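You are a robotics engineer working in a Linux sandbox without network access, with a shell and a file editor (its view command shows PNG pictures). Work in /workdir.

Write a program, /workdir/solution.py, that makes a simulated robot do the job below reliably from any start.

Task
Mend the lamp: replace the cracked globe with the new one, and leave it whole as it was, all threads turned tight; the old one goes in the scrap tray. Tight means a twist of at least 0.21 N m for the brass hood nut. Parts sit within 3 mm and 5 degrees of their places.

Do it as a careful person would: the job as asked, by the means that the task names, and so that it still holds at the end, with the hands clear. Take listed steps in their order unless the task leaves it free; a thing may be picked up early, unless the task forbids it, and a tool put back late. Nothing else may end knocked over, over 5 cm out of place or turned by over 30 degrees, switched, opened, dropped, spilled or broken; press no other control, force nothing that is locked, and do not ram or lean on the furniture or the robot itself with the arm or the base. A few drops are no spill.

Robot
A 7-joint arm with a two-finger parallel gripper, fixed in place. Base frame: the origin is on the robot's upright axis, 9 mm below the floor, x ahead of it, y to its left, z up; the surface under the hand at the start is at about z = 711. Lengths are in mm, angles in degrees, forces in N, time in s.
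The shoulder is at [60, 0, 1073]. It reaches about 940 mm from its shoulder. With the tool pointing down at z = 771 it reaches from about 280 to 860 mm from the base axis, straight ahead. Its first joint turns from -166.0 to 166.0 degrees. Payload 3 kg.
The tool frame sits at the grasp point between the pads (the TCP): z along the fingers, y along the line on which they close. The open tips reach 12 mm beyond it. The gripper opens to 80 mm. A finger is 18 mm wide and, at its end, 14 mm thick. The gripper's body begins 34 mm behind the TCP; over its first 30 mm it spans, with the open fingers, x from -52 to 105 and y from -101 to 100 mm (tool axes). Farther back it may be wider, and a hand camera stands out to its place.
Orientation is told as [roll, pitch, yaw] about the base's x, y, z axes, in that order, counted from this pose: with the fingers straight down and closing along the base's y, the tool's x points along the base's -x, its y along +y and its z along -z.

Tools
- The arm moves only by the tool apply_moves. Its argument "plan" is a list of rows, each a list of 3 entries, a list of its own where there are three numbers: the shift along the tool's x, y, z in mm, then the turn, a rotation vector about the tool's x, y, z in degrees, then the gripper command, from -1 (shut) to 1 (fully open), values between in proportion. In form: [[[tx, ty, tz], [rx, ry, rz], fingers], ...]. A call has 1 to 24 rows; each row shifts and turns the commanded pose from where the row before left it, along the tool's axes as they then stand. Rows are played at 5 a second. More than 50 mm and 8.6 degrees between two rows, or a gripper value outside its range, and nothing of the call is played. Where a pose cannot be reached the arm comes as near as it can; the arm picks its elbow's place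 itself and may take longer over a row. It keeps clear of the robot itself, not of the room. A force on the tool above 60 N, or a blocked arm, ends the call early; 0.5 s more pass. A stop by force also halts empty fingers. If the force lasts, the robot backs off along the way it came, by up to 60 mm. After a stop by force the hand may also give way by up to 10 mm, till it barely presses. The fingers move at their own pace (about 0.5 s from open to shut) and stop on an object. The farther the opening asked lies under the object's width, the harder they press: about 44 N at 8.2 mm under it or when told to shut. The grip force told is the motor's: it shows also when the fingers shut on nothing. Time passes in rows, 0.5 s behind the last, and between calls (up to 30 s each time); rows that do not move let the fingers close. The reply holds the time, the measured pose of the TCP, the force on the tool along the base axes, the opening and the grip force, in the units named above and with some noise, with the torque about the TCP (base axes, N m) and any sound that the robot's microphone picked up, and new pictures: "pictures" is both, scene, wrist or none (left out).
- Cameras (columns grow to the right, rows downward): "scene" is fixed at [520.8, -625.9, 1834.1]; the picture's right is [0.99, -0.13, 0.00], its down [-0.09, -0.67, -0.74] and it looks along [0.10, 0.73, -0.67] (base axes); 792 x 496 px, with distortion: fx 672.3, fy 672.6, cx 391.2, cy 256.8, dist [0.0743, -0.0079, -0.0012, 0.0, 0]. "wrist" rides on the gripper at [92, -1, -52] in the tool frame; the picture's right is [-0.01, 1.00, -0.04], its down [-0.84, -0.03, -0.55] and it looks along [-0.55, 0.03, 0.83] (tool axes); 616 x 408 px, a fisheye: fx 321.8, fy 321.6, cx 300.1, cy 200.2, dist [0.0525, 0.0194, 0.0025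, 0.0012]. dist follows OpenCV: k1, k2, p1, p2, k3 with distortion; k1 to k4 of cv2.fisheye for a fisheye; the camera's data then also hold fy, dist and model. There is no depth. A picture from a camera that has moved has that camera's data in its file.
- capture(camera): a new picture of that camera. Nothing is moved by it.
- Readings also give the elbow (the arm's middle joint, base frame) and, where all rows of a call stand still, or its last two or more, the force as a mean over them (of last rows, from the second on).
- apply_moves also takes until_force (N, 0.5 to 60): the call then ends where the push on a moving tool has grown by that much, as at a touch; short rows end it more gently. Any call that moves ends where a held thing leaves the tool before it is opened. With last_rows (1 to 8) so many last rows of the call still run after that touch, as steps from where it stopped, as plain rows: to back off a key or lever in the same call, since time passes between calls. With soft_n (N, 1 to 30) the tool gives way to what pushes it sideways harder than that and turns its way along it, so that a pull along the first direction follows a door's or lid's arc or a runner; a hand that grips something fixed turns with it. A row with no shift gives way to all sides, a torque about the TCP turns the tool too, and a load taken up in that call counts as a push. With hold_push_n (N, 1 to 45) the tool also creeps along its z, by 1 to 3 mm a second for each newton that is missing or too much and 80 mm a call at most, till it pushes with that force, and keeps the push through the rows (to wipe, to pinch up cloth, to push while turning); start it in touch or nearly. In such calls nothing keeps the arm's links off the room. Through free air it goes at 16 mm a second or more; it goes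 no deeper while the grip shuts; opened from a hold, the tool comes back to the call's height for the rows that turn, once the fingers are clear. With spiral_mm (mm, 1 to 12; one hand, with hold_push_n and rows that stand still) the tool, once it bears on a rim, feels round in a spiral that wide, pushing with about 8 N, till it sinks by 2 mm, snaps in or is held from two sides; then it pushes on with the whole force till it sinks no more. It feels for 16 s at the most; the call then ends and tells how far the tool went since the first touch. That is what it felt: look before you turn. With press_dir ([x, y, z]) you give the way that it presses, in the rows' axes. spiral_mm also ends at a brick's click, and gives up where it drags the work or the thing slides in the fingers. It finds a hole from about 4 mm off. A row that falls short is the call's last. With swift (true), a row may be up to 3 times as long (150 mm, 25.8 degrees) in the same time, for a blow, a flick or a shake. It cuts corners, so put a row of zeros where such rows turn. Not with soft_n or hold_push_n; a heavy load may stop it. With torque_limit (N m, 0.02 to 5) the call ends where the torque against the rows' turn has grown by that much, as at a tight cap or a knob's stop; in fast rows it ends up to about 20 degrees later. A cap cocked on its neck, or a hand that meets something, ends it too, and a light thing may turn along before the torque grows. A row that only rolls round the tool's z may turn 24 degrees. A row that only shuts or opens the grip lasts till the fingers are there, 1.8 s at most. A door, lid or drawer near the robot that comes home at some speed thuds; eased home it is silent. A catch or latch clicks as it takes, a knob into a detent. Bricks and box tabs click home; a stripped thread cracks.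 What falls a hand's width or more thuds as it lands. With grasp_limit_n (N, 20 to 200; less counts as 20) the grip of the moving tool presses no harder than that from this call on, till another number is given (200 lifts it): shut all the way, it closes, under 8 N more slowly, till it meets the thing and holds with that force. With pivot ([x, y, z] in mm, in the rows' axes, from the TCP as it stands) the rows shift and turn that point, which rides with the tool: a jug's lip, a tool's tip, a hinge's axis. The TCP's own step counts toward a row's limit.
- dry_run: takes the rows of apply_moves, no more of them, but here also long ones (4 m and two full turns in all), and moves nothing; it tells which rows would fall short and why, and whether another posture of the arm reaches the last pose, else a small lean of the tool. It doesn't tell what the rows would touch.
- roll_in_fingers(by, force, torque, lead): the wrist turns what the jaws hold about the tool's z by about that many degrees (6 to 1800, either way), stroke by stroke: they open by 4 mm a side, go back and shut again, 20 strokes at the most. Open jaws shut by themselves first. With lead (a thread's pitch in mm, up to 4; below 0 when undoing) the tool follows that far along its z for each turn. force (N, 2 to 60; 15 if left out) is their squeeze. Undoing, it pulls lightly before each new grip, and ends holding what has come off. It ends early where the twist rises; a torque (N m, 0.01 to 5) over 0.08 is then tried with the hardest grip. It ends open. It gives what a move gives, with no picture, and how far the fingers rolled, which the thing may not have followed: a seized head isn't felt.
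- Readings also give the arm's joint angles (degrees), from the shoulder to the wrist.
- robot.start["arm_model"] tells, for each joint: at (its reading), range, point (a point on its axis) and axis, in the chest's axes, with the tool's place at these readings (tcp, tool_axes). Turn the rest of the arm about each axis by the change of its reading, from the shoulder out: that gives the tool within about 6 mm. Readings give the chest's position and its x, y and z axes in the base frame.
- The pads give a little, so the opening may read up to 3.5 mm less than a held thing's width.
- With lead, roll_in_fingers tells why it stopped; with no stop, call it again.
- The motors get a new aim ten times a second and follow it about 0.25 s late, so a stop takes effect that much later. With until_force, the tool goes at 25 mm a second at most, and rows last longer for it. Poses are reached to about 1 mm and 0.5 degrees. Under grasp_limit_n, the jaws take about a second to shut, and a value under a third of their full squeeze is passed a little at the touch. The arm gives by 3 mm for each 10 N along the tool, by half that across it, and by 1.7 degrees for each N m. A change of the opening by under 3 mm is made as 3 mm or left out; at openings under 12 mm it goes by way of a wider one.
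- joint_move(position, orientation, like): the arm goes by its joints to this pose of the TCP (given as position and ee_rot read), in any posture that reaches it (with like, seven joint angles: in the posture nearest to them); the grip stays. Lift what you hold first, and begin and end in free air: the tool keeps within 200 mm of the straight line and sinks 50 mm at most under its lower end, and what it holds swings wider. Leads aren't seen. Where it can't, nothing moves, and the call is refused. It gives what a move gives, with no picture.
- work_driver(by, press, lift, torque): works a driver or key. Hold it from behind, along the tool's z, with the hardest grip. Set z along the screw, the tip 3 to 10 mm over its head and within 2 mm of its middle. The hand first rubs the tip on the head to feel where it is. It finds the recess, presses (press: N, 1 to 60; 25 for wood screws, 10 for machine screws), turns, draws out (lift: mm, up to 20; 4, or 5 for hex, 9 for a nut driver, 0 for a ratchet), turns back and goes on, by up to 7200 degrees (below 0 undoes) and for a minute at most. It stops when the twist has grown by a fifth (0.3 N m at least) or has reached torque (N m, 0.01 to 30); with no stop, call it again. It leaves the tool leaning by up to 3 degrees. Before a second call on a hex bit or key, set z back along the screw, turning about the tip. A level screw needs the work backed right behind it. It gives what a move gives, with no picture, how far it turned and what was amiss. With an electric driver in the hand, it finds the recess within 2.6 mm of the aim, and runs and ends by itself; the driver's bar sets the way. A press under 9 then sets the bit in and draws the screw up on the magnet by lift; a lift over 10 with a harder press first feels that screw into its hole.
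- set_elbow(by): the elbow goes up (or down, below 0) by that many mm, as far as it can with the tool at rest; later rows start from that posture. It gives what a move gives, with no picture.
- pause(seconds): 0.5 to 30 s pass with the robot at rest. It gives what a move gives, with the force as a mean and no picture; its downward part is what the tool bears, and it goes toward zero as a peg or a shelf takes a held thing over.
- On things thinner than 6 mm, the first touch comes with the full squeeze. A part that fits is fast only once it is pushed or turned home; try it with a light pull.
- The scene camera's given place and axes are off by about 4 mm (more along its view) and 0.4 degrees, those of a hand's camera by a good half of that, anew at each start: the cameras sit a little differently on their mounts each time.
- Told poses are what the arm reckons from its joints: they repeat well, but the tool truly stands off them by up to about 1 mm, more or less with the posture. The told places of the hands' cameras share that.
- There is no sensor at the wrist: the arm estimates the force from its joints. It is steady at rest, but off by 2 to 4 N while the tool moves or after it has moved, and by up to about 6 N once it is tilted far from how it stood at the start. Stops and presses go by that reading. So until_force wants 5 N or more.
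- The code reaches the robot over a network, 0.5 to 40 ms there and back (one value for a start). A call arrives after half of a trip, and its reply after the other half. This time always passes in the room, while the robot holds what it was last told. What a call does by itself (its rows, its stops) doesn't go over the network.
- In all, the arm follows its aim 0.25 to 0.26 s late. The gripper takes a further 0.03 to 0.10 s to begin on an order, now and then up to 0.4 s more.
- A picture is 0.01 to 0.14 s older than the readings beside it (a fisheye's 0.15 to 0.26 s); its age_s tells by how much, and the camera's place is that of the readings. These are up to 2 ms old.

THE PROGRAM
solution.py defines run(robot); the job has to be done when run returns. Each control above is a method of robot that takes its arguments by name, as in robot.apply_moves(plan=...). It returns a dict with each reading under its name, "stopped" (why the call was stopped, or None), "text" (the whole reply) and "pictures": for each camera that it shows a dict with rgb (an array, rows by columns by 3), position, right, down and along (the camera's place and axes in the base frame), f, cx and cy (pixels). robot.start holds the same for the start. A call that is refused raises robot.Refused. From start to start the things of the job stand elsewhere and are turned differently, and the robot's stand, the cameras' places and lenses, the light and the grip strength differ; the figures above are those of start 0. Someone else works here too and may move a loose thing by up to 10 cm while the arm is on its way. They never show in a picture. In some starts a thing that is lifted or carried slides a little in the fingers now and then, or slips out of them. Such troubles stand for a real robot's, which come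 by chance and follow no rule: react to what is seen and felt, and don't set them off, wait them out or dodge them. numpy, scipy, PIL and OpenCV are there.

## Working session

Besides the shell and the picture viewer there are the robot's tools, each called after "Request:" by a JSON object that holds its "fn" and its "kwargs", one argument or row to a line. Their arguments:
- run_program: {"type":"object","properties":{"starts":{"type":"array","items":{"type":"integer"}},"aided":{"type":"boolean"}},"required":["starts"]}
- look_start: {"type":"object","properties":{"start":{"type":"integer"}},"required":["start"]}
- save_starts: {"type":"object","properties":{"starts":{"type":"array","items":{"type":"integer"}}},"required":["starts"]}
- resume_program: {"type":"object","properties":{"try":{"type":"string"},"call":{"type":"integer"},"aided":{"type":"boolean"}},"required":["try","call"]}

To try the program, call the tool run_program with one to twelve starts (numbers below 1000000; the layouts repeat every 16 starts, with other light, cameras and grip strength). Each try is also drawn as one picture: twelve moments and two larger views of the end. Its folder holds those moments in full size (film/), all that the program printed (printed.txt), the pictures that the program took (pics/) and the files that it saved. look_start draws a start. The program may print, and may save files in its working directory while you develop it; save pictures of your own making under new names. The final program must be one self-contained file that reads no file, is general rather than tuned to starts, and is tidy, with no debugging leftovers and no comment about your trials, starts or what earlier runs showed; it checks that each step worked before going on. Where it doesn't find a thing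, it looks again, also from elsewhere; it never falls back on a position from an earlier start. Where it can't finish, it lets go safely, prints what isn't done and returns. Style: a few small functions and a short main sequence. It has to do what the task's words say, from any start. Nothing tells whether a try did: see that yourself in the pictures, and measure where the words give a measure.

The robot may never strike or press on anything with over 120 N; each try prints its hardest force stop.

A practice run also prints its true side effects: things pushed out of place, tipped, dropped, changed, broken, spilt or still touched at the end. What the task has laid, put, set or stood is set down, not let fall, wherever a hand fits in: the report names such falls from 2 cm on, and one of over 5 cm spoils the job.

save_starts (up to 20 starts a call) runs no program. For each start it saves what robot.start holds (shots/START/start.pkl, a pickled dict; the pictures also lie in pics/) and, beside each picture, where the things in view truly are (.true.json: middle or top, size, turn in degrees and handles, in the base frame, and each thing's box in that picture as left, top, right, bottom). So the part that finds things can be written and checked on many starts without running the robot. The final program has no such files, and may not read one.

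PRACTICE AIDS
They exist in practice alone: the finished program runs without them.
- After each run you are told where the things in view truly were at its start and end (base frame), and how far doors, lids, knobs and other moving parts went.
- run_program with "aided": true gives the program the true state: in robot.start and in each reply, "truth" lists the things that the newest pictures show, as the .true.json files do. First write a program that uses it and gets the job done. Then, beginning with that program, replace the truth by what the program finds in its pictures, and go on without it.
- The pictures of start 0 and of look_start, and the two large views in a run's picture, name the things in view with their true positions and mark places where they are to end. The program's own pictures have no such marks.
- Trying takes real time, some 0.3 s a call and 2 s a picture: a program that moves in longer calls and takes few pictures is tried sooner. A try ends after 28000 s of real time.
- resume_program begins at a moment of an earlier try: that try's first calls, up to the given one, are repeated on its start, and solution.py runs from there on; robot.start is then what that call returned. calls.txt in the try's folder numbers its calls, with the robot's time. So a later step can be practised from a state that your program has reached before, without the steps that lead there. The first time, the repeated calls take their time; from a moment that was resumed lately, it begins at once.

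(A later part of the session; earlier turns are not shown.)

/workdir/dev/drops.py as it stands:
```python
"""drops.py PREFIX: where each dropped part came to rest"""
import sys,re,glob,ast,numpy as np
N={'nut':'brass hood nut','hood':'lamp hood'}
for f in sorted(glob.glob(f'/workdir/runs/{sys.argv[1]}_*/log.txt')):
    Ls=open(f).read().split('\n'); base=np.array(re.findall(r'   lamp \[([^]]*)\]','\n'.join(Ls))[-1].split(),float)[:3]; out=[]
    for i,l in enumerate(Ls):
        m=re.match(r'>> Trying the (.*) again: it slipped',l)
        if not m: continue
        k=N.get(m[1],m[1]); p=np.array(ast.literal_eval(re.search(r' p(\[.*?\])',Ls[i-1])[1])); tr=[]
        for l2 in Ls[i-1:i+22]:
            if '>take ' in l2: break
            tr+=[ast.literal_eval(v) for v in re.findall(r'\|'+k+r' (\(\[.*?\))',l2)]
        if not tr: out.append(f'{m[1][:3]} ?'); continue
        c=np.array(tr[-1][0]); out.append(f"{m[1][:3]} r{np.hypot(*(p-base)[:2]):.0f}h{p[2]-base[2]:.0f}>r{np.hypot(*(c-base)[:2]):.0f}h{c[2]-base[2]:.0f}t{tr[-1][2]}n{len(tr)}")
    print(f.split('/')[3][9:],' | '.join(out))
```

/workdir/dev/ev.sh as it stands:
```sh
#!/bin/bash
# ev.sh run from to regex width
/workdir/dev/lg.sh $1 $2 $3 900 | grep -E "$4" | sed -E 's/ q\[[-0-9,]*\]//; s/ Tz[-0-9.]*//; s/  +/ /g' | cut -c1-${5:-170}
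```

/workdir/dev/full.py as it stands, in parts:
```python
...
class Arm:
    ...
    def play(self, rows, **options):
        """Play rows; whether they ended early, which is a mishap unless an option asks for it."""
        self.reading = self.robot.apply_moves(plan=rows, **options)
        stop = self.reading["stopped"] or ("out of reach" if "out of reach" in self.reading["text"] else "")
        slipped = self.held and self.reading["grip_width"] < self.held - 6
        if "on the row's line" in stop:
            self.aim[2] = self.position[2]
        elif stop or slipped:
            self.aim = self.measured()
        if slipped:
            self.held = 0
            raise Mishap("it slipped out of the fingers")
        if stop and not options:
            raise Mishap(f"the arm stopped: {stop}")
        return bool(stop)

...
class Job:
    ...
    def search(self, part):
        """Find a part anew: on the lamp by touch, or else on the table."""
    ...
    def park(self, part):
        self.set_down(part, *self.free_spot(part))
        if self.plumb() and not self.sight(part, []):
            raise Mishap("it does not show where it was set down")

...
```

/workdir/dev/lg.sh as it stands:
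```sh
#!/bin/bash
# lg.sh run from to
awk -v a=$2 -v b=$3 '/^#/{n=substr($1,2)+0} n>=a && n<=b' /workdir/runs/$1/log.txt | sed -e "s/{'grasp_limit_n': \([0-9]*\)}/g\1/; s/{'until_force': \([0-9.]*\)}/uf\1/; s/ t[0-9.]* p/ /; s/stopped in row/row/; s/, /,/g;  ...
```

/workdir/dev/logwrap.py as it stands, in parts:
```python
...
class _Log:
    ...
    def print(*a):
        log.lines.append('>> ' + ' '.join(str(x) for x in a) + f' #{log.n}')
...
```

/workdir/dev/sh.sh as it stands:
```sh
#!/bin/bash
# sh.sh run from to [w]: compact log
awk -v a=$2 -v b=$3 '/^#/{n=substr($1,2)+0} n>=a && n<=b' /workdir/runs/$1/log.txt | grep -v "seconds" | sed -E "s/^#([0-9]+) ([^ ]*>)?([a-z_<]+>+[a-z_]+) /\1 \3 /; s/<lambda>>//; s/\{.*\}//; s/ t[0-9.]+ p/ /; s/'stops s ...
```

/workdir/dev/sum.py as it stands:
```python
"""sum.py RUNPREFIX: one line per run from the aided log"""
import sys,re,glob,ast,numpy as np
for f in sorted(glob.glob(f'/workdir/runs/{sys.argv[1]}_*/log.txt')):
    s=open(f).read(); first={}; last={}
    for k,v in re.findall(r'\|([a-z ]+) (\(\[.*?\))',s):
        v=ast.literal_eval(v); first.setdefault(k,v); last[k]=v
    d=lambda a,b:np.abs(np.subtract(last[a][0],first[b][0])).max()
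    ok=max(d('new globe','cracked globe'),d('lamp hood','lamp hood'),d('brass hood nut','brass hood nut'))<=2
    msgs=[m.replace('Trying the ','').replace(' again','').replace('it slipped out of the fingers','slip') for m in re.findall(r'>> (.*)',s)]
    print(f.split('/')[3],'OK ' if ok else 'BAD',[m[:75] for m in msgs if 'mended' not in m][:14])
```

Request:
{"fn": "run_program", "kwargs": {
  "starts": [165,166,167,168,169,170,171,172,173,174,175,179],
  "aided": true
}}

```text
start 165: the program ran to its end; ended at 695 s after 477 calls; force stops 0; side effects: none; picture: runs/029_start165/film.png
truly, at the start (base frame, mm): new globe middle [798.0, 318.0, 858.0], turned -117.0 degrees; lamp hood middle [609.0, 478.0, 1031.0], turned -39.0 degrees; brass hood nut middle [609.0, 478.0, 1054.0], turned -39.0 degrees; cracked globe middle [609.0, 478.0, 986.0], turned -39.0 degrees; scrap tray top [341.0, 737.0, 824.0], turned -71.0 degrees
truly, at the end (base frame, mm): new globe middle [609.0, 478.0, 986.0], turned -95.0 degrees; lamp hood middle [610.0, 478.0, 1031.0], turned -34.0 degrees; brass hood nut middle [609.0, 478.0, 1054.0], turned -110.0 degrees; cracked globe middle [341.0, 743.0, 862.0], turned -11.0 degrees; scrap tray top [341.0, 737.0, 824.0], turned -71.0 degrees
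['The lamp is mended, and the cracked globe is in the scrap'] real 665

start 166: the program ran to its end; ended at 572 s after 378 calls; force stops 0; side effects: none; picture: runs/029_start166/film.png
truly, at the start (base frame, mm): new globe middle [755.0, 238.0, 688.0], turned 147.0 degrees; lamp hood middle [662.0, 340.0, 838.0], turned -57.0 degrees; brass hood nut middle [662.0, 340.0, 857.0], turned -57.0 degrees; cracked globe middle [662.0, 340.0, 799.0], turned -57.0 degrees; scrap tray top [478.0, 604.0, 659.0], turned -65.0 degrees
truly, at the end (base frame, mm): new globe middle [663.0, 339.0, 799.0], turned 63.0 degrees; lamp hood middle [662.0, 340.0, 838.0], turned -50.0 degrees; brass hood nut middle [662.0, 340.0, 857.0], turned -74.0 degrees; cracked globe middle [476.0, 608.0, 692.0], turned -30.0 degrees; scrap tray top [478.0, 604.0, 659.0], turned -65.0 degrees; leaflet middle [965.0, 348.0, 779.0], turned -63.0 degrees
['The lamp is mended, and the cracked globe is in the scrap'] real 576

start 167: the program ran to its end; ended at 660 s after 422 calls; force stops 0; side effects: none; picture: runs/029_start167/film.png
truly, at the start (base frame, mm): new globe middle [676.0, -427.0, 770.0], turned 75.0 degrees; lamp hood middle [726.0, -232.0, 929.0], turned -96.0 degrees; brass hood nut middle [726.0, -232.0, 950.0], turned -96.0 degrees; cracked globe middle [726.0, -232.0, 888.0], turned -96.0 degrees; scrap tray top [671.0, 95.0, 740.0], turned -127.0 degrees
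truly, at the end (base frame, mm): new globe middle [726.0, -232.0, 888.0], turned 86.0 degrees; lamp hood middle [726.0, -232.0, 929.0], turned -94.0 degrees; brass hood nut middle [726.0, -232.0, 950.0], turned 5.0 degrees; cracked globe middle [678.0, 93.0, 774.0], turned -68.0 degrees; scrap tray top [671.0, 95.0, 740.0], turned -127.0 degrees; leaflet middle [961.0, -402.0, 857.0], turned -85.0 degrees
['The lamp is mended, and the cracked globe is in the scrap'] real 646

start 168: the program ran to its end; ended at 627 s after 628 calls; force stops 1, the hardest at 76 N; side effects: mend globe old on the floor; mend globe old was dropped, not set down; picture: runs/029_start168/film.png
truly, at the start (base frame, mm): new globe middle [476.0, 528.0, 683.0], turned -24.0 degrees; lamp hood middle [384.0, 376.0, 849.0], turned -44.0 degrees; brass hood nut middle [384.0, 376.0, 871.0], turned -44.0 degrees; cracked globe middle [384.0, 376.0, 806.0], turned -44.0 degrees; scrap tray top [302.0, 611.0, 651.0], turned -73.0 degrees
truly, at the end (base frame, mm): new globe middle [476.0, 528.0, 683.0], turned -24.0 degrees; lamp hood middle [452.0, 177.0, 660.0], turned -73.0 degrees; brass hood nut middle [176.0, 414.0, 655.0], turned 46.0 degrees; scrap tray top [302.0, 612.0, 651.0], turned -73.0 degrees; scrap tray middle [302.0, 612.0, 664.0], turned -73.0 degrees
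['Stopped, because the cracked globe is nowhere within sigh'] real 738

start 169: the program ran to its end; ended at 681 s after 445 calls; force stops 0; side effects: none; picture: runs/029_start169/film.png
truly, at the start (base frame, mm): new globe middle [668.0, 351.0, 755.0], turned -166.0 degrees; lamp hood middle [588.0, 468.0, 930.0], turned -42.0 degrees; brass hood nut middle [588.0, 468.0, 953.0], turned -42.0 degrees; cracked globe middle [588.0, 468.0, 884.0], turned -42.0 degrees; scrap tray top [477.0, 689.0, 721.0], turned -28.0 degrees
truly, at the end (base frame, mm): new globe middle [589.0, 469.0, 884.0], turned 116.0 degrees; lamp hood middle [589.0, 469.0, 930.0], turned -28.0 degrees; brass hood nut middle [588.0, 468.0, 953.0], turned -44.0 degrees; cracked globe middle [474.0, 693.0, 759.0], turned -23.0 degrees; scrap tray top [477.0, 689.0, 721.0], turned -28.0 degrees
['The lamp is mended, and the cracked globe is in the scrap'] real 653

start 170: the program ran to its end; ended at 636 s after 411 calls; force stops 0; side effects: none; picture: runs/029_start170/film.png
truly, at the start (base frame, mm): new globe middle [578.0, 514.0, 713.0], turned -90.0 degrees; lamp hood middle [538.0, 635.0, 862.0], turned -39.0 degrees; brass hood nut middle [538.0, 635.0, 882.0], turned -39.0 degrees; cracked globe middle [538.0, 635.0, 823.0], turned -39.0 degrees; scrap tray top [320.0, 723.0, 684.0], turned 12.0 degrees
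truly, at the end (base frame, mm): new globe middle [539.0, 635.0, 823.0], turned -137.0 degrees; lamp hood middle [539.0, 635.0, 862.0], turned -36.0 degrees; brass hood nut middle [538.0, 635.0, 882.0], turned -39.0 degrees; cracked globe middle [325.0, 722.0, 716.0], turned -22.0 degrees; scrap tray top [320.0, 723.0, 684.0], turned 12.0 degrees
['The lamp is mended, and the cracked globe is in the scrap'] real 616

start 171: the program ran to its end; ended at 582 s after 389 calls; force stops 0; side effects: none; picture: runs/029_start171/film.png
truly, at the start (base frame, mm): new globe middle [614.0, 319.0, 703.0], turned -35.0 degrees; lamp hood middle [546.0, 564.0, 852.0], turned -38.0 degrees; brass hood nut middle [546.0, 564.0, 872.0], turned -38.0 degrees; cracked globe middle [546.0, 564.0, 813.0], turned -38.0 degrees; scrap tray top [344.0, 676.0, 674.0], turned -53.0 degrees
truly, at the end (base frame, mm): new globe middle [546.0, 565.0, 813.0], turned -16.0 degrees; lamp hood middle [546.0, 564.0, 852.0], turned -30.0 degrees; brass hood nut middle [546.0, 564.0, 872.0], turned 0.0 degrees; cracked globe middle [343.0, 679.0, 706.0], turned -13.0 degrees; scrap tray top [344.0, 676.0, 674.0], turned -53.0 degrees
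['The lamp is mended, and the cracked globe is in the scrap'] real 596

start 172: the program ran to its end; ended at 604 s after 392 calls; force stops 0; side effects: none; picture: runs/029_start172/film.png
truly, at the start (base frame, mm): new globe middle [581.0, -157.0, 816.0], turned 88.0 degrees; lamp hood middle [713.0, -20.0, 999.0], turned -85.0 degrees; brass hood nut middle [713.0, -20.0, 1023.0], turned -85.0 degrees; cracked globe middle [713.0, -20.0, 952.0], turned -85.0 degrees; scrap tray top [694.0, 343.0, 781.0], turned -45.0 degrees
truly, at the end (base frame, mm): new globe middle [713.0, -21.0, 952.0], turned 96.0 degrees; lamp hood middle [713.0, -20.0, 999.0], turned -87.0 degrees; brass hood nut middle [713.0, -20.0, 1023.0], turned 68.0 degrees; cracked globe middle [694.0, 340.0, 821.0], turned -51.0 degrees; scrap tray top [694.0, 343.0, 781.0], turned -45.0 degrees
['The lamp is mended, and the cracked globe is in the scrap'] real 592

start 173: the program ran to its end; ended at 648 s after 429 calls; force stops 0; side effects: none; picture: runs/029_start173/film.png
truly, at the start (base frame, mm): new globe middle [573.0, 336.0, 868.0], turned -38.0 degrees; lamp hood middle [451.0, 445.0, 1053.0], turned -38.0 degrees; brass hood nut middle [451.0, 445.0, 1077.0], turned -38.0 degrees; cracked globe middle [451.0, 445.0, 1005.0], turned -38.0 degrees; scrap tray top [253.0, 523.0, 832.0], turned -76.0 degrees
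truly, at the end (base frame, mm): new globe middle [452.0, 446.0, 1005.0], turned 10.0 degrees; lamp hood middle [452.0, 446.0, 1053.0], turned -28.0 degrees; brass hood nut middle [451.0, 445.0, 1077.0], turned 82.0 degrees; cracked globe middle [260.0, 531.0, 872.0], turned -17.0 degrees; scrap tray top [253.0, 523.0, 832.0], turned -76.0 degrees
['The lamp is mended, and the cracked globe is in the scrap'] real 638

start 174: the program ran to its end; ended at 711 s after 459 calls; force stops 0; side effects: none; picture: runs/029_start174/film.png
truly, at the start (base frame, mm): new globe middle [319.0, -679.0, 837.0], turned 36.0 degrees; lamp hood middle [395.0, -557.0, 1012.0], turned -129.0 degrees; brass hood nut middle [395.0, -557.0, 1035.0], turned -129.0 degrees; cracked globe middle [395.0, -557.0, 966.0], turned -129.0 degrees; scrap tray top [595.0, -282.0, 803.0], turned -103.0 degrees
truly, at the end (base frame, mm): new globe middle [396.0, -557.0, 966.0], turned 54.0 degrees; lamp hood middle [395.0, -557.0, 1012.0], turned -129.0 degrees; brass hood nut middle [395.0, -557.0, 1035.0], turned -51.0 degrees; cracked globe middle [605.0, -284.0, 841.0], turned -98.0 degrees; scrap tray top [596.0, -282.0, 803.0], turned -103.0 degrees
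['The lamp is mended, and the cracked globe is in the scrap'] real 691

start 175: the program ran to its end; ended at 665 s after 449 calls; force stops 0; side effects: none; picture: runs/029_start175/film.png
truly, at the start (base frame, mm): new globe middle [756.0, 265.0, 709.0], turned -14.0 degrees; lamp hood middle [685.0, 370.0, 880.0], turned -48.0 degrees; brass hood nut middle [685.0, 370.0, 902.0], turned -48.0 degrees; cracked globe middle [685.0, 370.0, 835.0], turned -48.0 degrees; scrap tray top [413.0, 465.0, 676.0], turned -57.0 degrees
truly, at the end (base frame, mm): new globe middle [686.0, 370.0, 835.0], turned -47.0 degrees; lamp hood middle [686.0, 370.0, 880.0], turned -47.0 degrees; brass hood nut middle [685.0, 370.0, 902.0], turned -46.0 degrees; cracked globe middle [412.0, 466.0, 713.0], turned -26.0 degrees; scrap tray top [413.0, 465.0, 676.0], turned -57.0 degrees
['The lamp is mended, and the cracked globe is in the scrap'] real 669

start 179: the program ran to its end; ended at 624 s after 425 calls; force stops 0; side effects: none; picture: runs/029_start179/film.png
truly, at the start (base frame, mm): new globe middle [717.0, 209.0, 745.0], turned 83.0 degrees; lamp hood middle [667.0, 340.0, 919.0], turned -48.0 degrees; brass hood nut middle [667.0, 340.0, 942.0], turned -48.0 degrees; cracked globe middle [667.0, 340.0, 874.0], turned -48.0 degrees; scrap tray top [420.0, 595.0, 712.0], turned -33.0 degrees
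truly, at the end (base frame, mm): new globe middle [667.0, 340.0, 874.0], turned 2.0 degrees; lamp hood middle [668.0, 341.0, 919.0], turned -48.0 degrees; brass hood nut middle [667.0, 340.0, 942.0], turned 85.0 degrees; cracked globe middle [421.0, 604.0, 749.0], turned -18.0 degrees; scrap tray top [420.0, 595.0, 712.0], turned -33.0 degrees
['The lamp is mended, and the cracked globe is in the scrap'] real 670
```

```bash
cd /workdir/dev; python3 sum.py 029 | sed "s/it does not/not/g; s/', '/; /g; s/the arm stopped: //g" | cut -c10-320; python3 drops.py 029 | awk 'NF>1'; n=$(grep -m1 '^>>' ../runs/029_start168/log.txt | grep -o '[0-9]*$'); ./sh.sh 029_start168 $((n-14)) $((n+2)) 190; grep 'passed its limit' ../runs/029_start168/log.txt | cut -c1-100; grep '   tray' ../runs/029_start168/log.txt | head -3
```

```text
165 OK  ['nut: slip. #125; nut: slip. #327']
166 OK  []
167 OK  []
168 BAD ['nut: not come off the rod. #215; nut: stopped in row 2: the force on the tool passed its li; cracked globe: not show in the tray. #308; Stopped, because the cracked globe is nowhere within sight and reach. Not d']
169 OK  []
170 OK  []
171 OK  []
172 OK  []
173 OK  []
174 OK  []
175 OK  []
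179 OK  []
165 nut r1h281>r1h240t0n1 | nut r124h293>r130h9t0n1
201 unscrew>comes_free [381.7,375.8,883.2] [0.1,-0.2,-170.5] F[-5.5,-2.9,1.1] w23.0
202 regrip_nut>grip [381.7,375.8,883.2] [0.1,-0.1,-170.3] F[0.2,0.3,0.9] w23.0
203 unscrew>regrip_nut [381.7,375.8,883.2] [0.1,-0.1,-170.3] F[0.1,0.3,0.9] w23.0
204 unscrew>regrip_nut [384.1,375.7,882.7] [0.0,-0.1,-11.2] F[1.0,-1.3,-6.9] w23.0 |nut ([384,376,875],-80,0)
205 unscrew>grip [384.1,375.8,882.7] [-0.1,0.0,-11.0] F[-0.2,-3.4,-1.4] w23.0
206 take>unscrew [381.7,375.7,883.2] [0.1,-0.2,-170.5] F[-3.1,-2.7,0.4] w23.0 |nut ([384,376,875],121,0)
207 unscrew>comes_free [381.7,375.7,883.2] [0.1,-0.3,-170.6] F[-1.5,-2.1,-9.0] w23.0
208 unscrew>comes_free [381.7,375.7,883.2] [0.1,-0.3,-170.6] F[-4.0,-5.0,0.3] w23.0
209 regrip_nut>grip [381.7,375.7,883.2] [0.1,-0.2,-170.4] F[1.3,-0.8,0.1] w23.0
210 unscrew>regrip_nut [381.7,375.7,883.2] [0.1,-0.1,-170.4] F[1.5,-0.8,0.3] w23.0
211 unscrew>regrip_nut [383.9,375.8,882.5] [-0.1,-0.1,-11.2] F[0.8,-3.7,-6.5] w23.0 |nut ([384,376,875],-80,0)
212 unscrew>grip [383.9,375.8,882.5] [-0.1,0.0,-11.1] F[1.1,-3.7,-0.8] w23.0
213 take>unscrew [381.9,375.8,883.1] [0.1,-0.2,-170.5] F[-3.1,-1.9,0.2] w23.0 |nut ([384,376,875],121,0)
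214 unscrew>comes_free [381.9,375.8,883.1] [0.1,-0.3,-170.6] F[-1.5,-1.9,-6.7] w23.0
215 unscrew>comes_free [381.9,375.8,883.1] [0.1,-0.3,-170.6] F[-3.5,-3.9,0.3] w23.0
>> Trying the nut again: it does not come off the rod. #215
216 grip [381.9,375.8,883.1] [0.1,-0.2,-170.3] F[1.8,-1.1,-0.1] w23.0
217 travel>rise [381.3,378.7,883.3] [-0.4,0.0,-170.4] F[2.3,1.9,0.6] w29.7 [' row 2: force limit at 76 N ']
>> Trying the nut again: the arm stopped: row 2: force limit at 76 N ; the commanded pose is now the measured one. #217
#217 feel>travel>rise  t372.9 p[381.3, 378.7, 883.3] [-0.4, 0.0, -170.4] F[2.3, 1.9, 0.6] Tz0.07 w29
>> Trying the nut again: the arm stopped: stopped in row 2: the force on the tool passed its limit a
   tray [308.29 613.5 ] [123.93 149.21]
   tray [308.15 614.49] [124.52 149.04]
   tray [304.01 615.64] [126.82 140.99]
```

```bash
cd /workdir/dev && ./lg.sh 029_start168 40 215 400 | grep 'regrip_nut>grip' | grep -o '^#[0-9]*\|w[0-9.]*/[0-9.]*' | tr '\n' ' '; echo; n=$(./lg.sh 029_start168 40 215 400 | grep 'regrip_nut>grip' | grep -m1 ' w2' | grep -o '^#[0-9]*' | tr -d '#'); ./ev.sh 029_start168 $((n-7)) $((n+4)) . 170; echo; ./sh.sh 029_start168 218 308 150 | grep -v 'unscrew\|regrip\|dry' | tail -32; grep '   lamp' ../runs/029_start168/log.txt
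```

```text
#49 w41.6/0.1 #55 w41.6/0.0 #62 w41.6/0.1 #69 w41.4/0.1 #76 w41.6/0.0 #83 w41.6/0.2 #90 w40.9/0.1 #97 w41.2/0.0 #104 w40.9/0.1 #111 w39.1/0.2 #118 w39.1/0.1 #125 w39.1/0.1 #132 w39.1/0.0 #139 w39.1/0.1 #146 w39.1/0.1 #153 w39.1/0.0 #160 w22.8/0.0 #167 w23.0/0.1 #174 w23.0/0.0 #181 w23.0/0.0 #188 w23.0/0.0 #195 w39.1/0.1 #202 w23.0/0.1 #209 w23.0/0.0 
#153 unscrew>regrip_nut>grip g200 [380.6,383.6,883.2] [0.2,0.0,-169.8] F[-2.4,20.0,-5.4] w39.1/0.0 |nut ([384,376,875],121,0)
#154 take>unscrew>regrip_nut [380.6,383.6,883.2] [0.2,0.0,-169.8] F[-2.5,20.0,-5.4] w39.1/0.1 
#155 take>unscrew>regrip_nut [382.4,368.0,882.6] [-0.1,0.0,-11.1] F[-4.4,-23.8,1.7] w38.6/0.0 |nut ([384,376,875],-80,0)
#156 take>unscrew>grip g200 [384.2,375.8,882.6] [-0.1,0.0,-11.1] F[0.3,-4.5,-0.4] w22.8/56.8 
#157 <lambda>>take>unscrew [381.9,375.8,883.3] [0.1,-0.1,-170.4] F[-4.8,-0.8,1.3] w22.8/57.2 |nut ([384,376,875],121,0)
#158 take>unscrew>comes_free [381.9,375.8,883.3] [0.1,-0.1,-170.4] F[-1.3,2.8,-9.2] w22.8/57.5 
#159 take>unscrew>comes_free [381.9,375.8,883.3] [0.1,-0.1,-170.4] F[-3.8,-0.3,1.4] w22.8/56.9 
#160 unscrew>regrip_nut>grip g200 [381.8,375.8,883.3] [0.1,-0.1,-170.1] F[2.3,0.2,1.3] w22.8/0.0 
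#161 take>unscrew>regrip_nut [381.8,375.8,883.3] [0.1,-0.1,-170.1] F[2.3,0.3,1.2] w22.8/0.1 
#162 take>unscrew>regrip_nut [384.0,375.7,882.5] [0.0,-0.1,-11.1] F[2.1,1.1,-6.8] w23.0/0.1 |nut ([384,376,875],-80,0)
#163 take>unscrew>grip g200 [384.0,375.7,882.5] [-0.1,0.0,-11.1] F[1.3,-1.4,-0.4] w23.0/57.0 
#164 <lambda>>take>unscrew [381.9,376.0,883.4] [0.1,0.0,-170.4] F[-6.4,-1.6,-0.9] w23.0/56.5 |nut ([384,376,875],121,0)

 fit hood [451.12 176.96 660.09] [0. 0. 1.] [0.69] 0.99
 close hood 0.99
284 travel>rise [452.1,177.4,929.9] [0.1,0.1,24.6] F[0.8,1.1,-0.5] w80.0
285 take>travel [382.6,375.9,929.1] [0.1,0.2,49.2] F[0.4,0.9,-0.1] w80.0
286 take>travel [382.0,375.9,891.2] [0.2,0.1,49.2] F[-0.1,-0.7,0.3] w80.0
287 take>grip [382.1,375.6,891.3] [0.2,0.1,49.2] F[0.1,-0.3,-0.6] w71.1
288 discard>take [382.7,375.6,841.4] [0.2,0.1,49.2] F[1.5,-0.1,0.2] w71.1
289 take>trim [382.8,375.4,841.5] [0.2,0.1,49.2] F[1.6,0.0,0.1] w71.1
290 grasp>grip [382.7,376.2,841.8] [0.2,0.1,49.2] F[1.8,-0.6,-0.2] w48.8
291 take>lift [383.3,375.9,938.9] [0.1,0.1,49.2] F[0.7,-0.1,-1.3] w48.8 |cracked globe ([384,376,903],-44,0)
 choose 13 [308.15 614.49 723.01] 68 0.0 1 31
293 travel>rise [383.2,375.9,970.7] [0.2,0.2,49.1] F[1.3,-0.2,-1.9] w48.8 |cracked globe ([384,376,935],-44,0)
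294 set_down>travel [307.5,614.1,970.5] [-0.1,0.3,68.0] F[1.9,-0.8,-0.1] w48.5 |cracked globe ([308,614,934],-30,1)
295 set_down>travel [307.4,614.2,807.2] [0.0,0.2,68.0] F[0.8,0.0,-0.8] w48.5 |cracked globe ([308,614,771],-30,0)
296 set_down>touch [307.7,613.9,759.7] [0.0,0.3,67.9] F[1.4,-1.1,-0.4] w48.5 |cracked globe ([308,614,723],-30,0)
297 set_down>touch [306.3,614.5,723.7] [0.1,0.3,68.0] F[0.9,0.4,-0.9] w48.5 [' row 21: touch'] |cracked globe ([307,614,687],-30,0)
298 touch>lift [307.6,614.1,723.6] [0.3,0.2,68.0] F[0.8,-1.6,4.9] w48.5 |cracked globe ([308,614,687],-30,0)
299 set_down>touch [307.5,614.1,723.7] [0.0,0.3,67.9] F[0.6,-1.4,-0.7] w48.5
300 let_go>grip [307.5,614.1,723.6] [0.0,0.3,67.9] F[0.7,-1.3,-1.2] w70.6 |cracked globe ([300,617,689],-30,4)
301 let_go>lift [307.6,613.8,763.2] [0.0,0.2,68.0] F[1.4,-0.5,-0.9] w70.6 |cracked globe ([300,617,728],-30,4)
302 travel>rise [307.6,613.6,929.2] [0.0,0.2,67.9] F[0.9,0.8,-2.3] w70.6 |cracked globe ([300,617,895],-30,4)
303 look_into_tray>travel [278.5,586.3,929.5] [0.0,0.0,43.0] F[1.6,-1.1,0.8] w70.6 |cracked globe ([273,593,895],-55,4)
305 look_into_tray>look pic12
306 look_into_tray>travel [309.7,574.4,929.0] [0.2,0.1,93.4] F[0.2,-0.4,0.5] w70.6 |cracked globe ([301,574,894],-5,4)
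308 look_into_tray>look pic13
 tray [304.01 615.64] [126.82 140.99]
 fit cracked globe [344.43 683.52 676.28] [-0.56 -0.83 0. ] [0.04 0.1 0.11 0.12 0.12] 0.05
 fit cracked globe [396.91 605.4 676.28] [-0.36 0.93 0. ] [-0.14 -0.05 -0.1 0.05 -0.02] -0.08
 fit cracked globe [268.94 687.83 687.33] [-0. -0. 1.] [-0.01 -0.03 -0.05 -0.02 -0.1 ] 0.03
 fit cracked globe [268.74 652.51 676.28] [0.03 1. 0. ] [-0.08 -0.11 0.01 -0.12 -0.12] -0.09
 fit cracked globe [268.74 652.51 676.28] [0.03 1. 0. ] [-0.08 -0.11 0.01 -0.12 -0.12] -0.09
>> Trying the cracked globe again: it does not show in the tray. #308
   lamp [386.26 375.25 647.84   0.96   0.98   0.     0.     0.  ] 0.59 0.91
   lamp [383.02 375.83 647.84   0.96   0.98   1.31  -1.25  -1.41] 0.55 0.87
   lamp [383.11 375.97 647.     0.97   1.     1.21  -0.27  -5.12] 0.55 0.85
```

```bash
cd /workdir/dev && cat > cling.py <<'EOF'
import re,glob,sys,ast,numpy as np
for f in sorted(glob.glob(f'/workdir/runs/{sys.argv[1]}_*/log.txt')):
    L=[l for l in open(f) if ' w' in l and ' F[' in l]; ev=[]; last={}
    W=lambda l:[float(x) for x in re.search(r' w([0-9.]+)/([0-9.]+)',l).groups()]
    try: op=[W(l)[0] for l in L if 'regrip_nut>grip' in l]; Fm=max(W(l)[1] for l in L)
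    except Exception: continue
    for i,l in enumerate(L):
        T={k:ast.literal_eval(v) for k,v in re.findall(r'\|([a-z ]+) (\(\[.*?\))',l)}
        F=np.array(re.search(r' F\[(.*?)\]',l)[1].split(','),float)
        if 'regrip_nut>grip' in l and (W(l)[0]<max(op)-0.65 or np.hypot(*F[:2])>8): ev.append(f"{l.split()[0]}{'u' if 'unscrew' in l else 's'}{W(l)[0]-max(op):.1f}/{np.hypot(*F[:2]):.0f}N")
        if 'let_go>lift' in l:
            for k in T:
                if k in last and T[k][0][2]>last[k][0][2]+10: ev.append(f'{l.split()[0]} CLING {k}')
        last.update(T)
    if ev: print(f.split('/')[3], Fm, *ev[:7], len(ev), *[e for e in ev[7:] if 'CL' in e])
EOF
python3 cling.py '0*'; ./ev.sh 029_start168 83 114 'grip|unscrew ' 130 | sed 's/unscrew>//; s/<lambda>>//' | head -16
```

```text
014_start10 40.8 #37u-1.0/1N #79u-1.0/0N #93u-0.7/1N #107u-1.0/1N #135u-1.0/1N #164u-1.0/1N #192u-0.7/1N 10
014_start15 42.9 #37u-0.8/0N #72u-0.8/2N #86u-0.9/2N #107u-1.0/1N #121u-0.9/1N #150u-1.0/1N #186u-0.8/2N 8
014_start6 36.8 #72u-0.9/1N #93u-0.9/0N #219u-0.7/1N #372s-0.7/1N #412s-0.7/1N #417s-0.7/0N #422s-0.9/1N 8
014_start8 33.5 #58u-0.8/1N #72u-0.8/1N #79u-0.8/2N #100u-0.8/1N 4
017_start103 66.7 #54u-0.7/1N #61u-0.7/2N #68u-0.7/1N #75u-0.7/1N #82u-0.7/2N #89u-1.0/1N #103u-1.0/2N 17
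017_start104 49.7 #53u-0.7/2N #95u-0.7/2N #109u-0.7/3N 3
017_start105 31.8 #81u-0.9/3N #95u-0.9/3N #102u-0.7/3N 3
017_start107 51.6 #75u-0.7/1N #82u-0.7/1N #333s-1.0/1N #348s-0.7/1N 4
017_start109 49.8 #123u-1.0/2N #409s-1.0/2N 2
017_start112 37.6 #67u-0.8/1N #74u-0.8/0N #81u-0.8/1N #88u-0.8/1N #95u-0.8/1N #102u-0.8/1N #109u-0.8/2N 8
017_start113 56.8 #53u-0.8/1N #60u-0.8/0N #126 CLING brass hood nut #501s-0.8/0N #526s-0.8/1N 5
017_start114 57.6 #60u-0.7/3N #67u-1.1/2N #74u-1.1/3N #81u-0.7/1N #95u-0.7/2N #102u-0.7/1N #116u-0.7/2N 11
017_start115 35.6 #46u-0.7/1N #109u-0.7/2N 2
017_start116 52.7 #47u-0.9/1N #61u-0.7/1N #75u-0.9/1N #82u-0.9/1N #96u-0.7/1N #307s-0.7/0N #317s-0.8/1N 9
017_start117 48.7 #47u-0.8/1N #82u-0.8/1N #96u-0.8/2N #282s-0.8/2N #292s-0.8/2N #302s-0.8/1N #307s-0.8/2N 8
017_start127 37.6 #82u-0.8/1N #96u-0.8/2N 2
019_start100 46.0 #472s-0.9/1N #477s-0.9/1N #482s-0.9/1N #487s-0.8/1N #492s-1.0/2N 5
019_start101 49.6 #53u-0.7/1N #60u-0.7/1N #67u-0.7/0N #74u-0.7/1N #88u-0.7/1N #109u-0.7/2N 6
019_start102 35.5 #88u-0.8/1N #102u-0.8/2N 2
019_start104 49.7 #53u-0.7/2N #109u-0.7/2N #533s-1.0/2N #543s-0.7/3N #558s-0.7/1N 5
019_start105 31.7 #88u-1.0/2N #95u-1.0/2N #102u-1.0/1N #109u-0.7/3N 4
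019_start106 63.9 #46u-0.8/1N #60u-1.1/1N #67u-1.1/2N #81u-0.8/1N #95u-0.8/1N #109u-0.8/2N #123u-0.8/1N 13
019_start110 65.8 #60u-0.8/1N #88u-0.8/3N #102u-0.8/2N #109u-0.8/4N 4
019_start111 38.6 #46u-0.8/1N #53u-0.8/1N #60u-0.8/5N #67u-0.8/3N #74u-0.8/1N 5
019_start115 35.6 #46u-0.7/1N #109u-0.7/1N 2
019_start127 37.8 #81u-1.1/1N #109u-0.8/1N #116u-1.1/1N 3
021_start102 35.8 #88u-0.8/1N #102u-0.8/2N 2
021_start113 56.9 #53u-0.8/1N #60u-0.8/0N #109u-0.8/1N #557s-0.8/1N #587s-0.8/0N 5
021_start115 35.6 #46u-1.0/1N 1
021_start118 37.9 #430s-0.9/1N #526s-0.9/2N #592s-0.9/2N #597s-0.9/2N 4
021_start119 52.8 #102u-0.9/1N #109u-0.9/1N #123u-0.9/1N #644s-0.9/1N #669s-0.9/1N #679s-0.9/2N #741s-0.9/1N 7
021_start121 37.5 #46u-0.8/1N #81u-0.8/1N #88u-0.8/0N #95u-0.8/1N #102u-0.8/0N 5
021_start122 60.6 #74u-0.8/3N 1
021_start123 67.6 #46u-0.7/2N #60u-0.7/1N #81u-0.7/1N #95u-0.7/0N #102u-0.7/1N #109u-0.7/1N #423s-0.7/1N 9
021_start124 37.9 #81u-0.7/2N #88u-0.7/2N #95u-1.0/1N #102u-0.7/1N #109u-0.7/0N #513s-0.7/1N #518s-0.7/1N 14
021_start125 61.0 #47u-0.7/3N #61u-0.7/1N #68u-0.7/3N #96u-0.7/1N #110u-0.7/3N #117u-0.7/2N #124u-0.7/2N 13
021_start127 37.5 #81u-0.8/2N #95u-0.8/3N #102u-0.8/1N 3
023_start128 57.0 #60u-0.7/2N 1
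023_start129 36.9 #82u-0.8/1N #89u-0.8/1N #103u-0.8/2N #391s-0.8/2N #401s-0.8/3N #416s-0.8/1N #426s-0.8/3N 7
023_start130 63.6 #60u-0.9/2N #95u-0.9/2N #109u-0.9/2N #116u-0.7/1N #353s-0.9/1N #358s-0.9/2N #368s-0.9/1N 11
023_start131 55.9 #53u-1.0/1N #60u-1.0/2N #67u-0.7/1N #74u-1.0/2N #81u-1.0/1N #88u-1.0/1N #95u-1.0/1N 11
023_start132 48.9 #46u-0.7/0N #67u-1.2/1N #74u-0.7/1N #311s-1.0/1N #316s-1.0/1N #321s-1.0/1N #326s-1.0/2N 12
023_start133 62.9 #46u-1.1/2N #81u-0.7/2N #95u-0.7/1N #268s-0.7/2N #283s-0.7/2N 5
023_start134 51.9 #74u-0.7/2N #95u-0.7/2N 2
023_start135 50.8 #96u-1.0/1N #110u-0.8/1N #117u-0.8/1N #131u-1.0/0N #300s-0.8/1N #305s-0.8/2N #310s-0.8/2N 10
023_start136 60.8 #53u-1.0/1N #67u-0.7/2N #109u-0.7/0N 3
023_start137 33.8 #46u-0.8/1N #81u-0.7/3N #88u-0.8/1N #102u-0.8/1N #302s-0.7/1N #312s-0.8/2N #332s-0.7/3N 7
023_start138 45.8 #53u-0.7/1N #60u-0.7/1N #74u-0.7/1N #302s-0.7/1N #312s-0.7/0N #317s-0.9/0N #332s-0.9/0N 7
023_start139 62.7 #75u-0.7/1N #273 CLING brass hood nut 2
024_start128 56.7 #321s-0.9/2N #351s-0.9/1N 2
024_start129 36.9 #83u-0.8/1N #90u-0.8/1N #331s-0.8/1N #351s-0.8/2N #361s-0.8/4N 5
024_start130 64.0 #62u-0.9/1N #83u-0.9/2N #90u-0.7/1N #97u-0.9/2N #104u-0.7/1N #111u-0.9/2N #329s-0.9/1N 13
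024_start134 51.6 #76u-0.7/2N #97u-0.7/1N #318s-0.7/3N #348s-0.7/1N 4
024_start139 62.8 #48u-0.7/2N #62u-0.7/1N #76u-1.0/1N #83u-0.7/1N #97u-0.7/1N #111u-0.7/2N #361u-1.0/1N 16
025_start128 56.6 #49u-0.9/1N #77u-0.9/2N #91u-0.9/2N #342s-0.7/2N 4
025_start129 36.6 #318s-0.8/4N 1
025_start134 51.9 #69u-0.7/1N #83u-0.7/1N #90u-0.7/1N #104u-0.7/1N #317s-0.7/1N #322s-0.7/0N #332s-0.7/1N 8
025_start139 62.6 #69u-0.7/2N #83u-1.0/0N #90u-1.0/1N #104u-0.7/0N #118u-0.7/0N #303s-0.7/1N #313s-0.7/0N 8
025_start141 35.8 #48u-0.7/1N #90u-0.7/0N #111u-0.7/1N #118u-0.7/1N #396s-0.9/1N #401s-0.7/2N #406s-0.7/1N 12
025_start142 65.7 #48u-0.8/1N #55u-0.8/1N #62u-1.0/2N #69u-1.0/2N #76u-1.0/2N #125u-0.8/1N #139u-1.0/3N 16
025_start143 48.5 #111u-0.7/0N #315s-0.7/0N #355s-0.7/1N 3
025_start144 57.9 #54u-1.2/1N #61u-1.0/2N #68u-1.0/1N #82u-0.8/1N #103u-0.8/2N #303s-0.8/0N #313s-1.0/1N 9
025_start145 60.5 #54u-0.8/0N #61u-0.8/1N #82u-0.8/1N #110u-1.1/1N #371s-0.8/1N #376s-0.8/1N #381s-0.8/0N 8
025_start146 38.7 #63u-1.0/2N #70u-1.2/2N #119u-0.8/2N #126u-1.0/1N #326s-1.0/2N #336s-1.0/1N #346s-1.0/2N 8
026_start147 39.7 #48u-0.8/1N #103u-1.0/1N 2
026_start148 34.6 #54u-0.9/2N #61u-0.9/1N #75u-0.7/1N #96u-0.7/2N #110u-0.9/2N 5
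026_start149 55.8 #118u-0.7/2N 1
026_start150 42.8 #82u-0.7/2N #89u-0.7/2N #103u-0.7/1N 3
026_start151 44.8 #82u-0.8/0N #110u-0.8/2N #124u-1.2/1N #131u-0.8/1N 4
026_start152 35.7 #47u-0.7/1N #53u-0.7/1N #60u-0.7/1N #487s-0.7/1N #492s-0.7/2N #502s-0.9/1N #512s-0.9/1N 9
026_start153 61.8 #48u-0.7/2N #54u-0.7/1N #61u-0.7/2N #68u-0.7/1N #75u-0.7/2N #82u-0.9/1N #103u-0.9/1N 16
026_start154 39.9 #54u-0.7/2N #61u-0.7/2N #68u-1.0/3N #75u-0.7/0N #89u-0.7/1N #117u-0.7/2N #124u-1.0/3N 14
026_start155 57.6 #82u-0.9/1N #89u-0.9/2N #469s-0.9/1N #474s-0.9/1N 4
026_start156 46.7 #68u-1.1/2N #75u-1.1/1N #96u-0.8/2N #110u-0.8/1N 4
026_start157 39.7 #75u-0.9/0N 1
026_start158 42.9 #55u-0.8/2N #132u-0.9/1N 2
027_start149 55.8 #88u-1.1/1N #95u-0.9/2N #102u-0.9/2N #109u-0.9/0N #519s-1.1/2N #524s-0.9/2N #529s-0.9/1N 11
027_start150 42.8 #82u-0.7/2N #89u-0.7/1N #110u-0.9/2N 3
027_start159 46.7 #89u-0.8/2N #96u-0.7/2N #103u-0.8/2N #110u-0.8/1N #905s-0.7/1N #910s-0.7/3N #915s-0.8/0N 13
027_start160 34.6 #75u-0.9/3N #82u-1.2/1N #103u-0.9/1N #110u-1.2/1N #117u-0.9/1N #370s-0.9/1N #380s-0.9/1N 10
027_start162 63.1 #89u-0.8/0N #96u-0.8/0N #103u-0.8/1N #110u-0.8/1N #117u-0.8/0N 5
027_start163 31.8 #89u-0.9/0N #103u-0.9/1N #432s-0.9/2N #447s-0.9/1N #452s-0.9/1N #457s-0.9/1N #477s-0.9/2N 9
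027_start164 57.7 #49u-0.7/2N #55u-0.7/4N #62u-0.7/3N #76u-0.7/2N #562s-0.7/4N #567s-0.9/2N #587s-0.7/3N 8
029_start166 36.7 #48u-0.9/1N #68u-0.9/2N #103u-0.9/1N #295s-0.9/0N 4
029_start167 52.9 #67u-0.8/2N #81u-0.8/2N #95u-0.8/1N #109u-0.8/2N #116u-0.8/1N #130u-0.8/1N #322s-0.8/2N 12
029_start168 57.8 #90u-0.7/2N #104u-0.7/2N #111u-2.5/21N #118u-2.5/21N #125u-2.5/22N #132u-2.5/21N #139u-2.5/21N 20 #301 CLING cracked globe
029_start169 60.7 #89u-0.8/3N #96u-0.8/2N #103u-0.8/2N #110u-0.8/2N #355s-0.8/2N #365s-0.8/3N #380s-0.8/3N 8
029_start170 64.8 #48u-0.7/2N #89u-0.7/1N #103u-0.7/4N #117u-0.7/1N #131u-0.7/1N #321s-0.7/3N #341s-0.7/1N 8
029_start171 59.7 #68u-0.8/1N #82u-1.2/2N #89u-1.2/2N #103u-1.2/1N #117u-0.8/1N #302s-0.8/1N #312s-0.8/1N 12
029_start172 64.6 #61u-0.7/1N #82u-0.7/4N #96u-0.7/2N #117u-0.7/1N #332s-0.7/1N #342s-0.7/1N 6
029_start174 45.8 #48u-0.9/1N #68u-0.9/2N #82u-0.8/1N #96u-0.7/2N #110u-0.7/2N #124u-0.7/2N #138u-0.9/2N 9
029_start175 52.5 #49u-0.7/2N #90u-1.1/2N #104u-0.7/2N #111u-0.7/1N #118u-0.7/1N #347s-0.7/1N #362s-1.1/1N 13
029_start179 37.7 #117u-0.8/2N #319s-0.8/1N #329s-0.8/1N #339s-0.8/0N 4
#83 regrip_nut>grip g200 [381.9,375.9,880.8] [0.1,-0.2,-170.5] F[1.2,0.8,0.8] w41.6/0.2 
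#84 take>regrip_nut [384.1,376.1,881.1] [0.1,-0.2,-171.0] F[1.3,-0.4,1.4] w41.6/0.1 
#85 take>regrip_nut [383.9,376.2,880.8] [-0.1,-0.1,-11.4] F[-1.0,0.2,-0.1] w41.6/0.1 
#86 take>grip g200 [383.8,375.9,880.8] [-0.1,-0.1,-10.9] F[-0.7,-1.2,1.2] w23.9/57.0 
#87 take>unscrew [382.3,376.1,881.3] [0.0,-0.1,-170.4] F[-4.1,-1.1,3.2] w23.9/56.8 |nut ([384,376,873],-120,0)
#90 regrip_nut>grip g200 [382.3,376.0,881.3] [0.0,-0.1,-170.3] F[1.8,1.1,-1.5] w40.9/0.1 
#91 take>regrip_nut [384.1,375.7,881.2] [0.0,-0.1,-170.8] F[0.1,0.5,-0.6] w40.9/0.2 
#92 take>regrip_nut [383.7,376.3,881.0] [0.1,-0.1,-10.9] F[0.9,1.2,-0.7] w40.9/0.1 
#93 take>grip g200 [383.8,376.0,881.1] [0.1,-0.1,-10.8] F[1.4,-0.5,-0.5] w23.2/56.9 
#94 take>unscrew [382.4,375.9,881.7] [0.1,-0.1,-170.4] F[-4.2,-1.4,3.5] w23.0/57.3 |nut ([384,376,874],80,0)
#97 regrip_nut>grip g200 [382.4,375.9,881.7] [0.2,-0.1,-170.3] F[1.3,0.6,-1.9] w41.2/0.0 
#98 take>regrip_nut [384.4,375.8,881.5] [0.2,-0.1,-170.8] F[2.3,0.6,-1.3] w41.2/0.1 
#99 take>regrip_nut [384.1,376.3,882.2] [0.0,0.1,-11.0] F[0.8,0.4,0.7] w41.2/0.0 
#100 take>grip g200 [384.0,375.9,882.1] [0.0,0.0,-11.0] F[-0.3,-1.0,0.8] w23.9/57.2 
#101 take>unscrew [382.0,375.8,882.7] [0.1,-0.1,-170.6] F[-4.7,-0.5,2.4] w23.9/57.0 |nut ([384,376,875],-80,0)
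#104 regrip_nut>grip g200 [382.0,375.8,882.7] [0.0,-0.1,-170.4] F[1.5,0.4,-1.4] w40.9/0.1 |nut ([384,376,875],-79,0)
```

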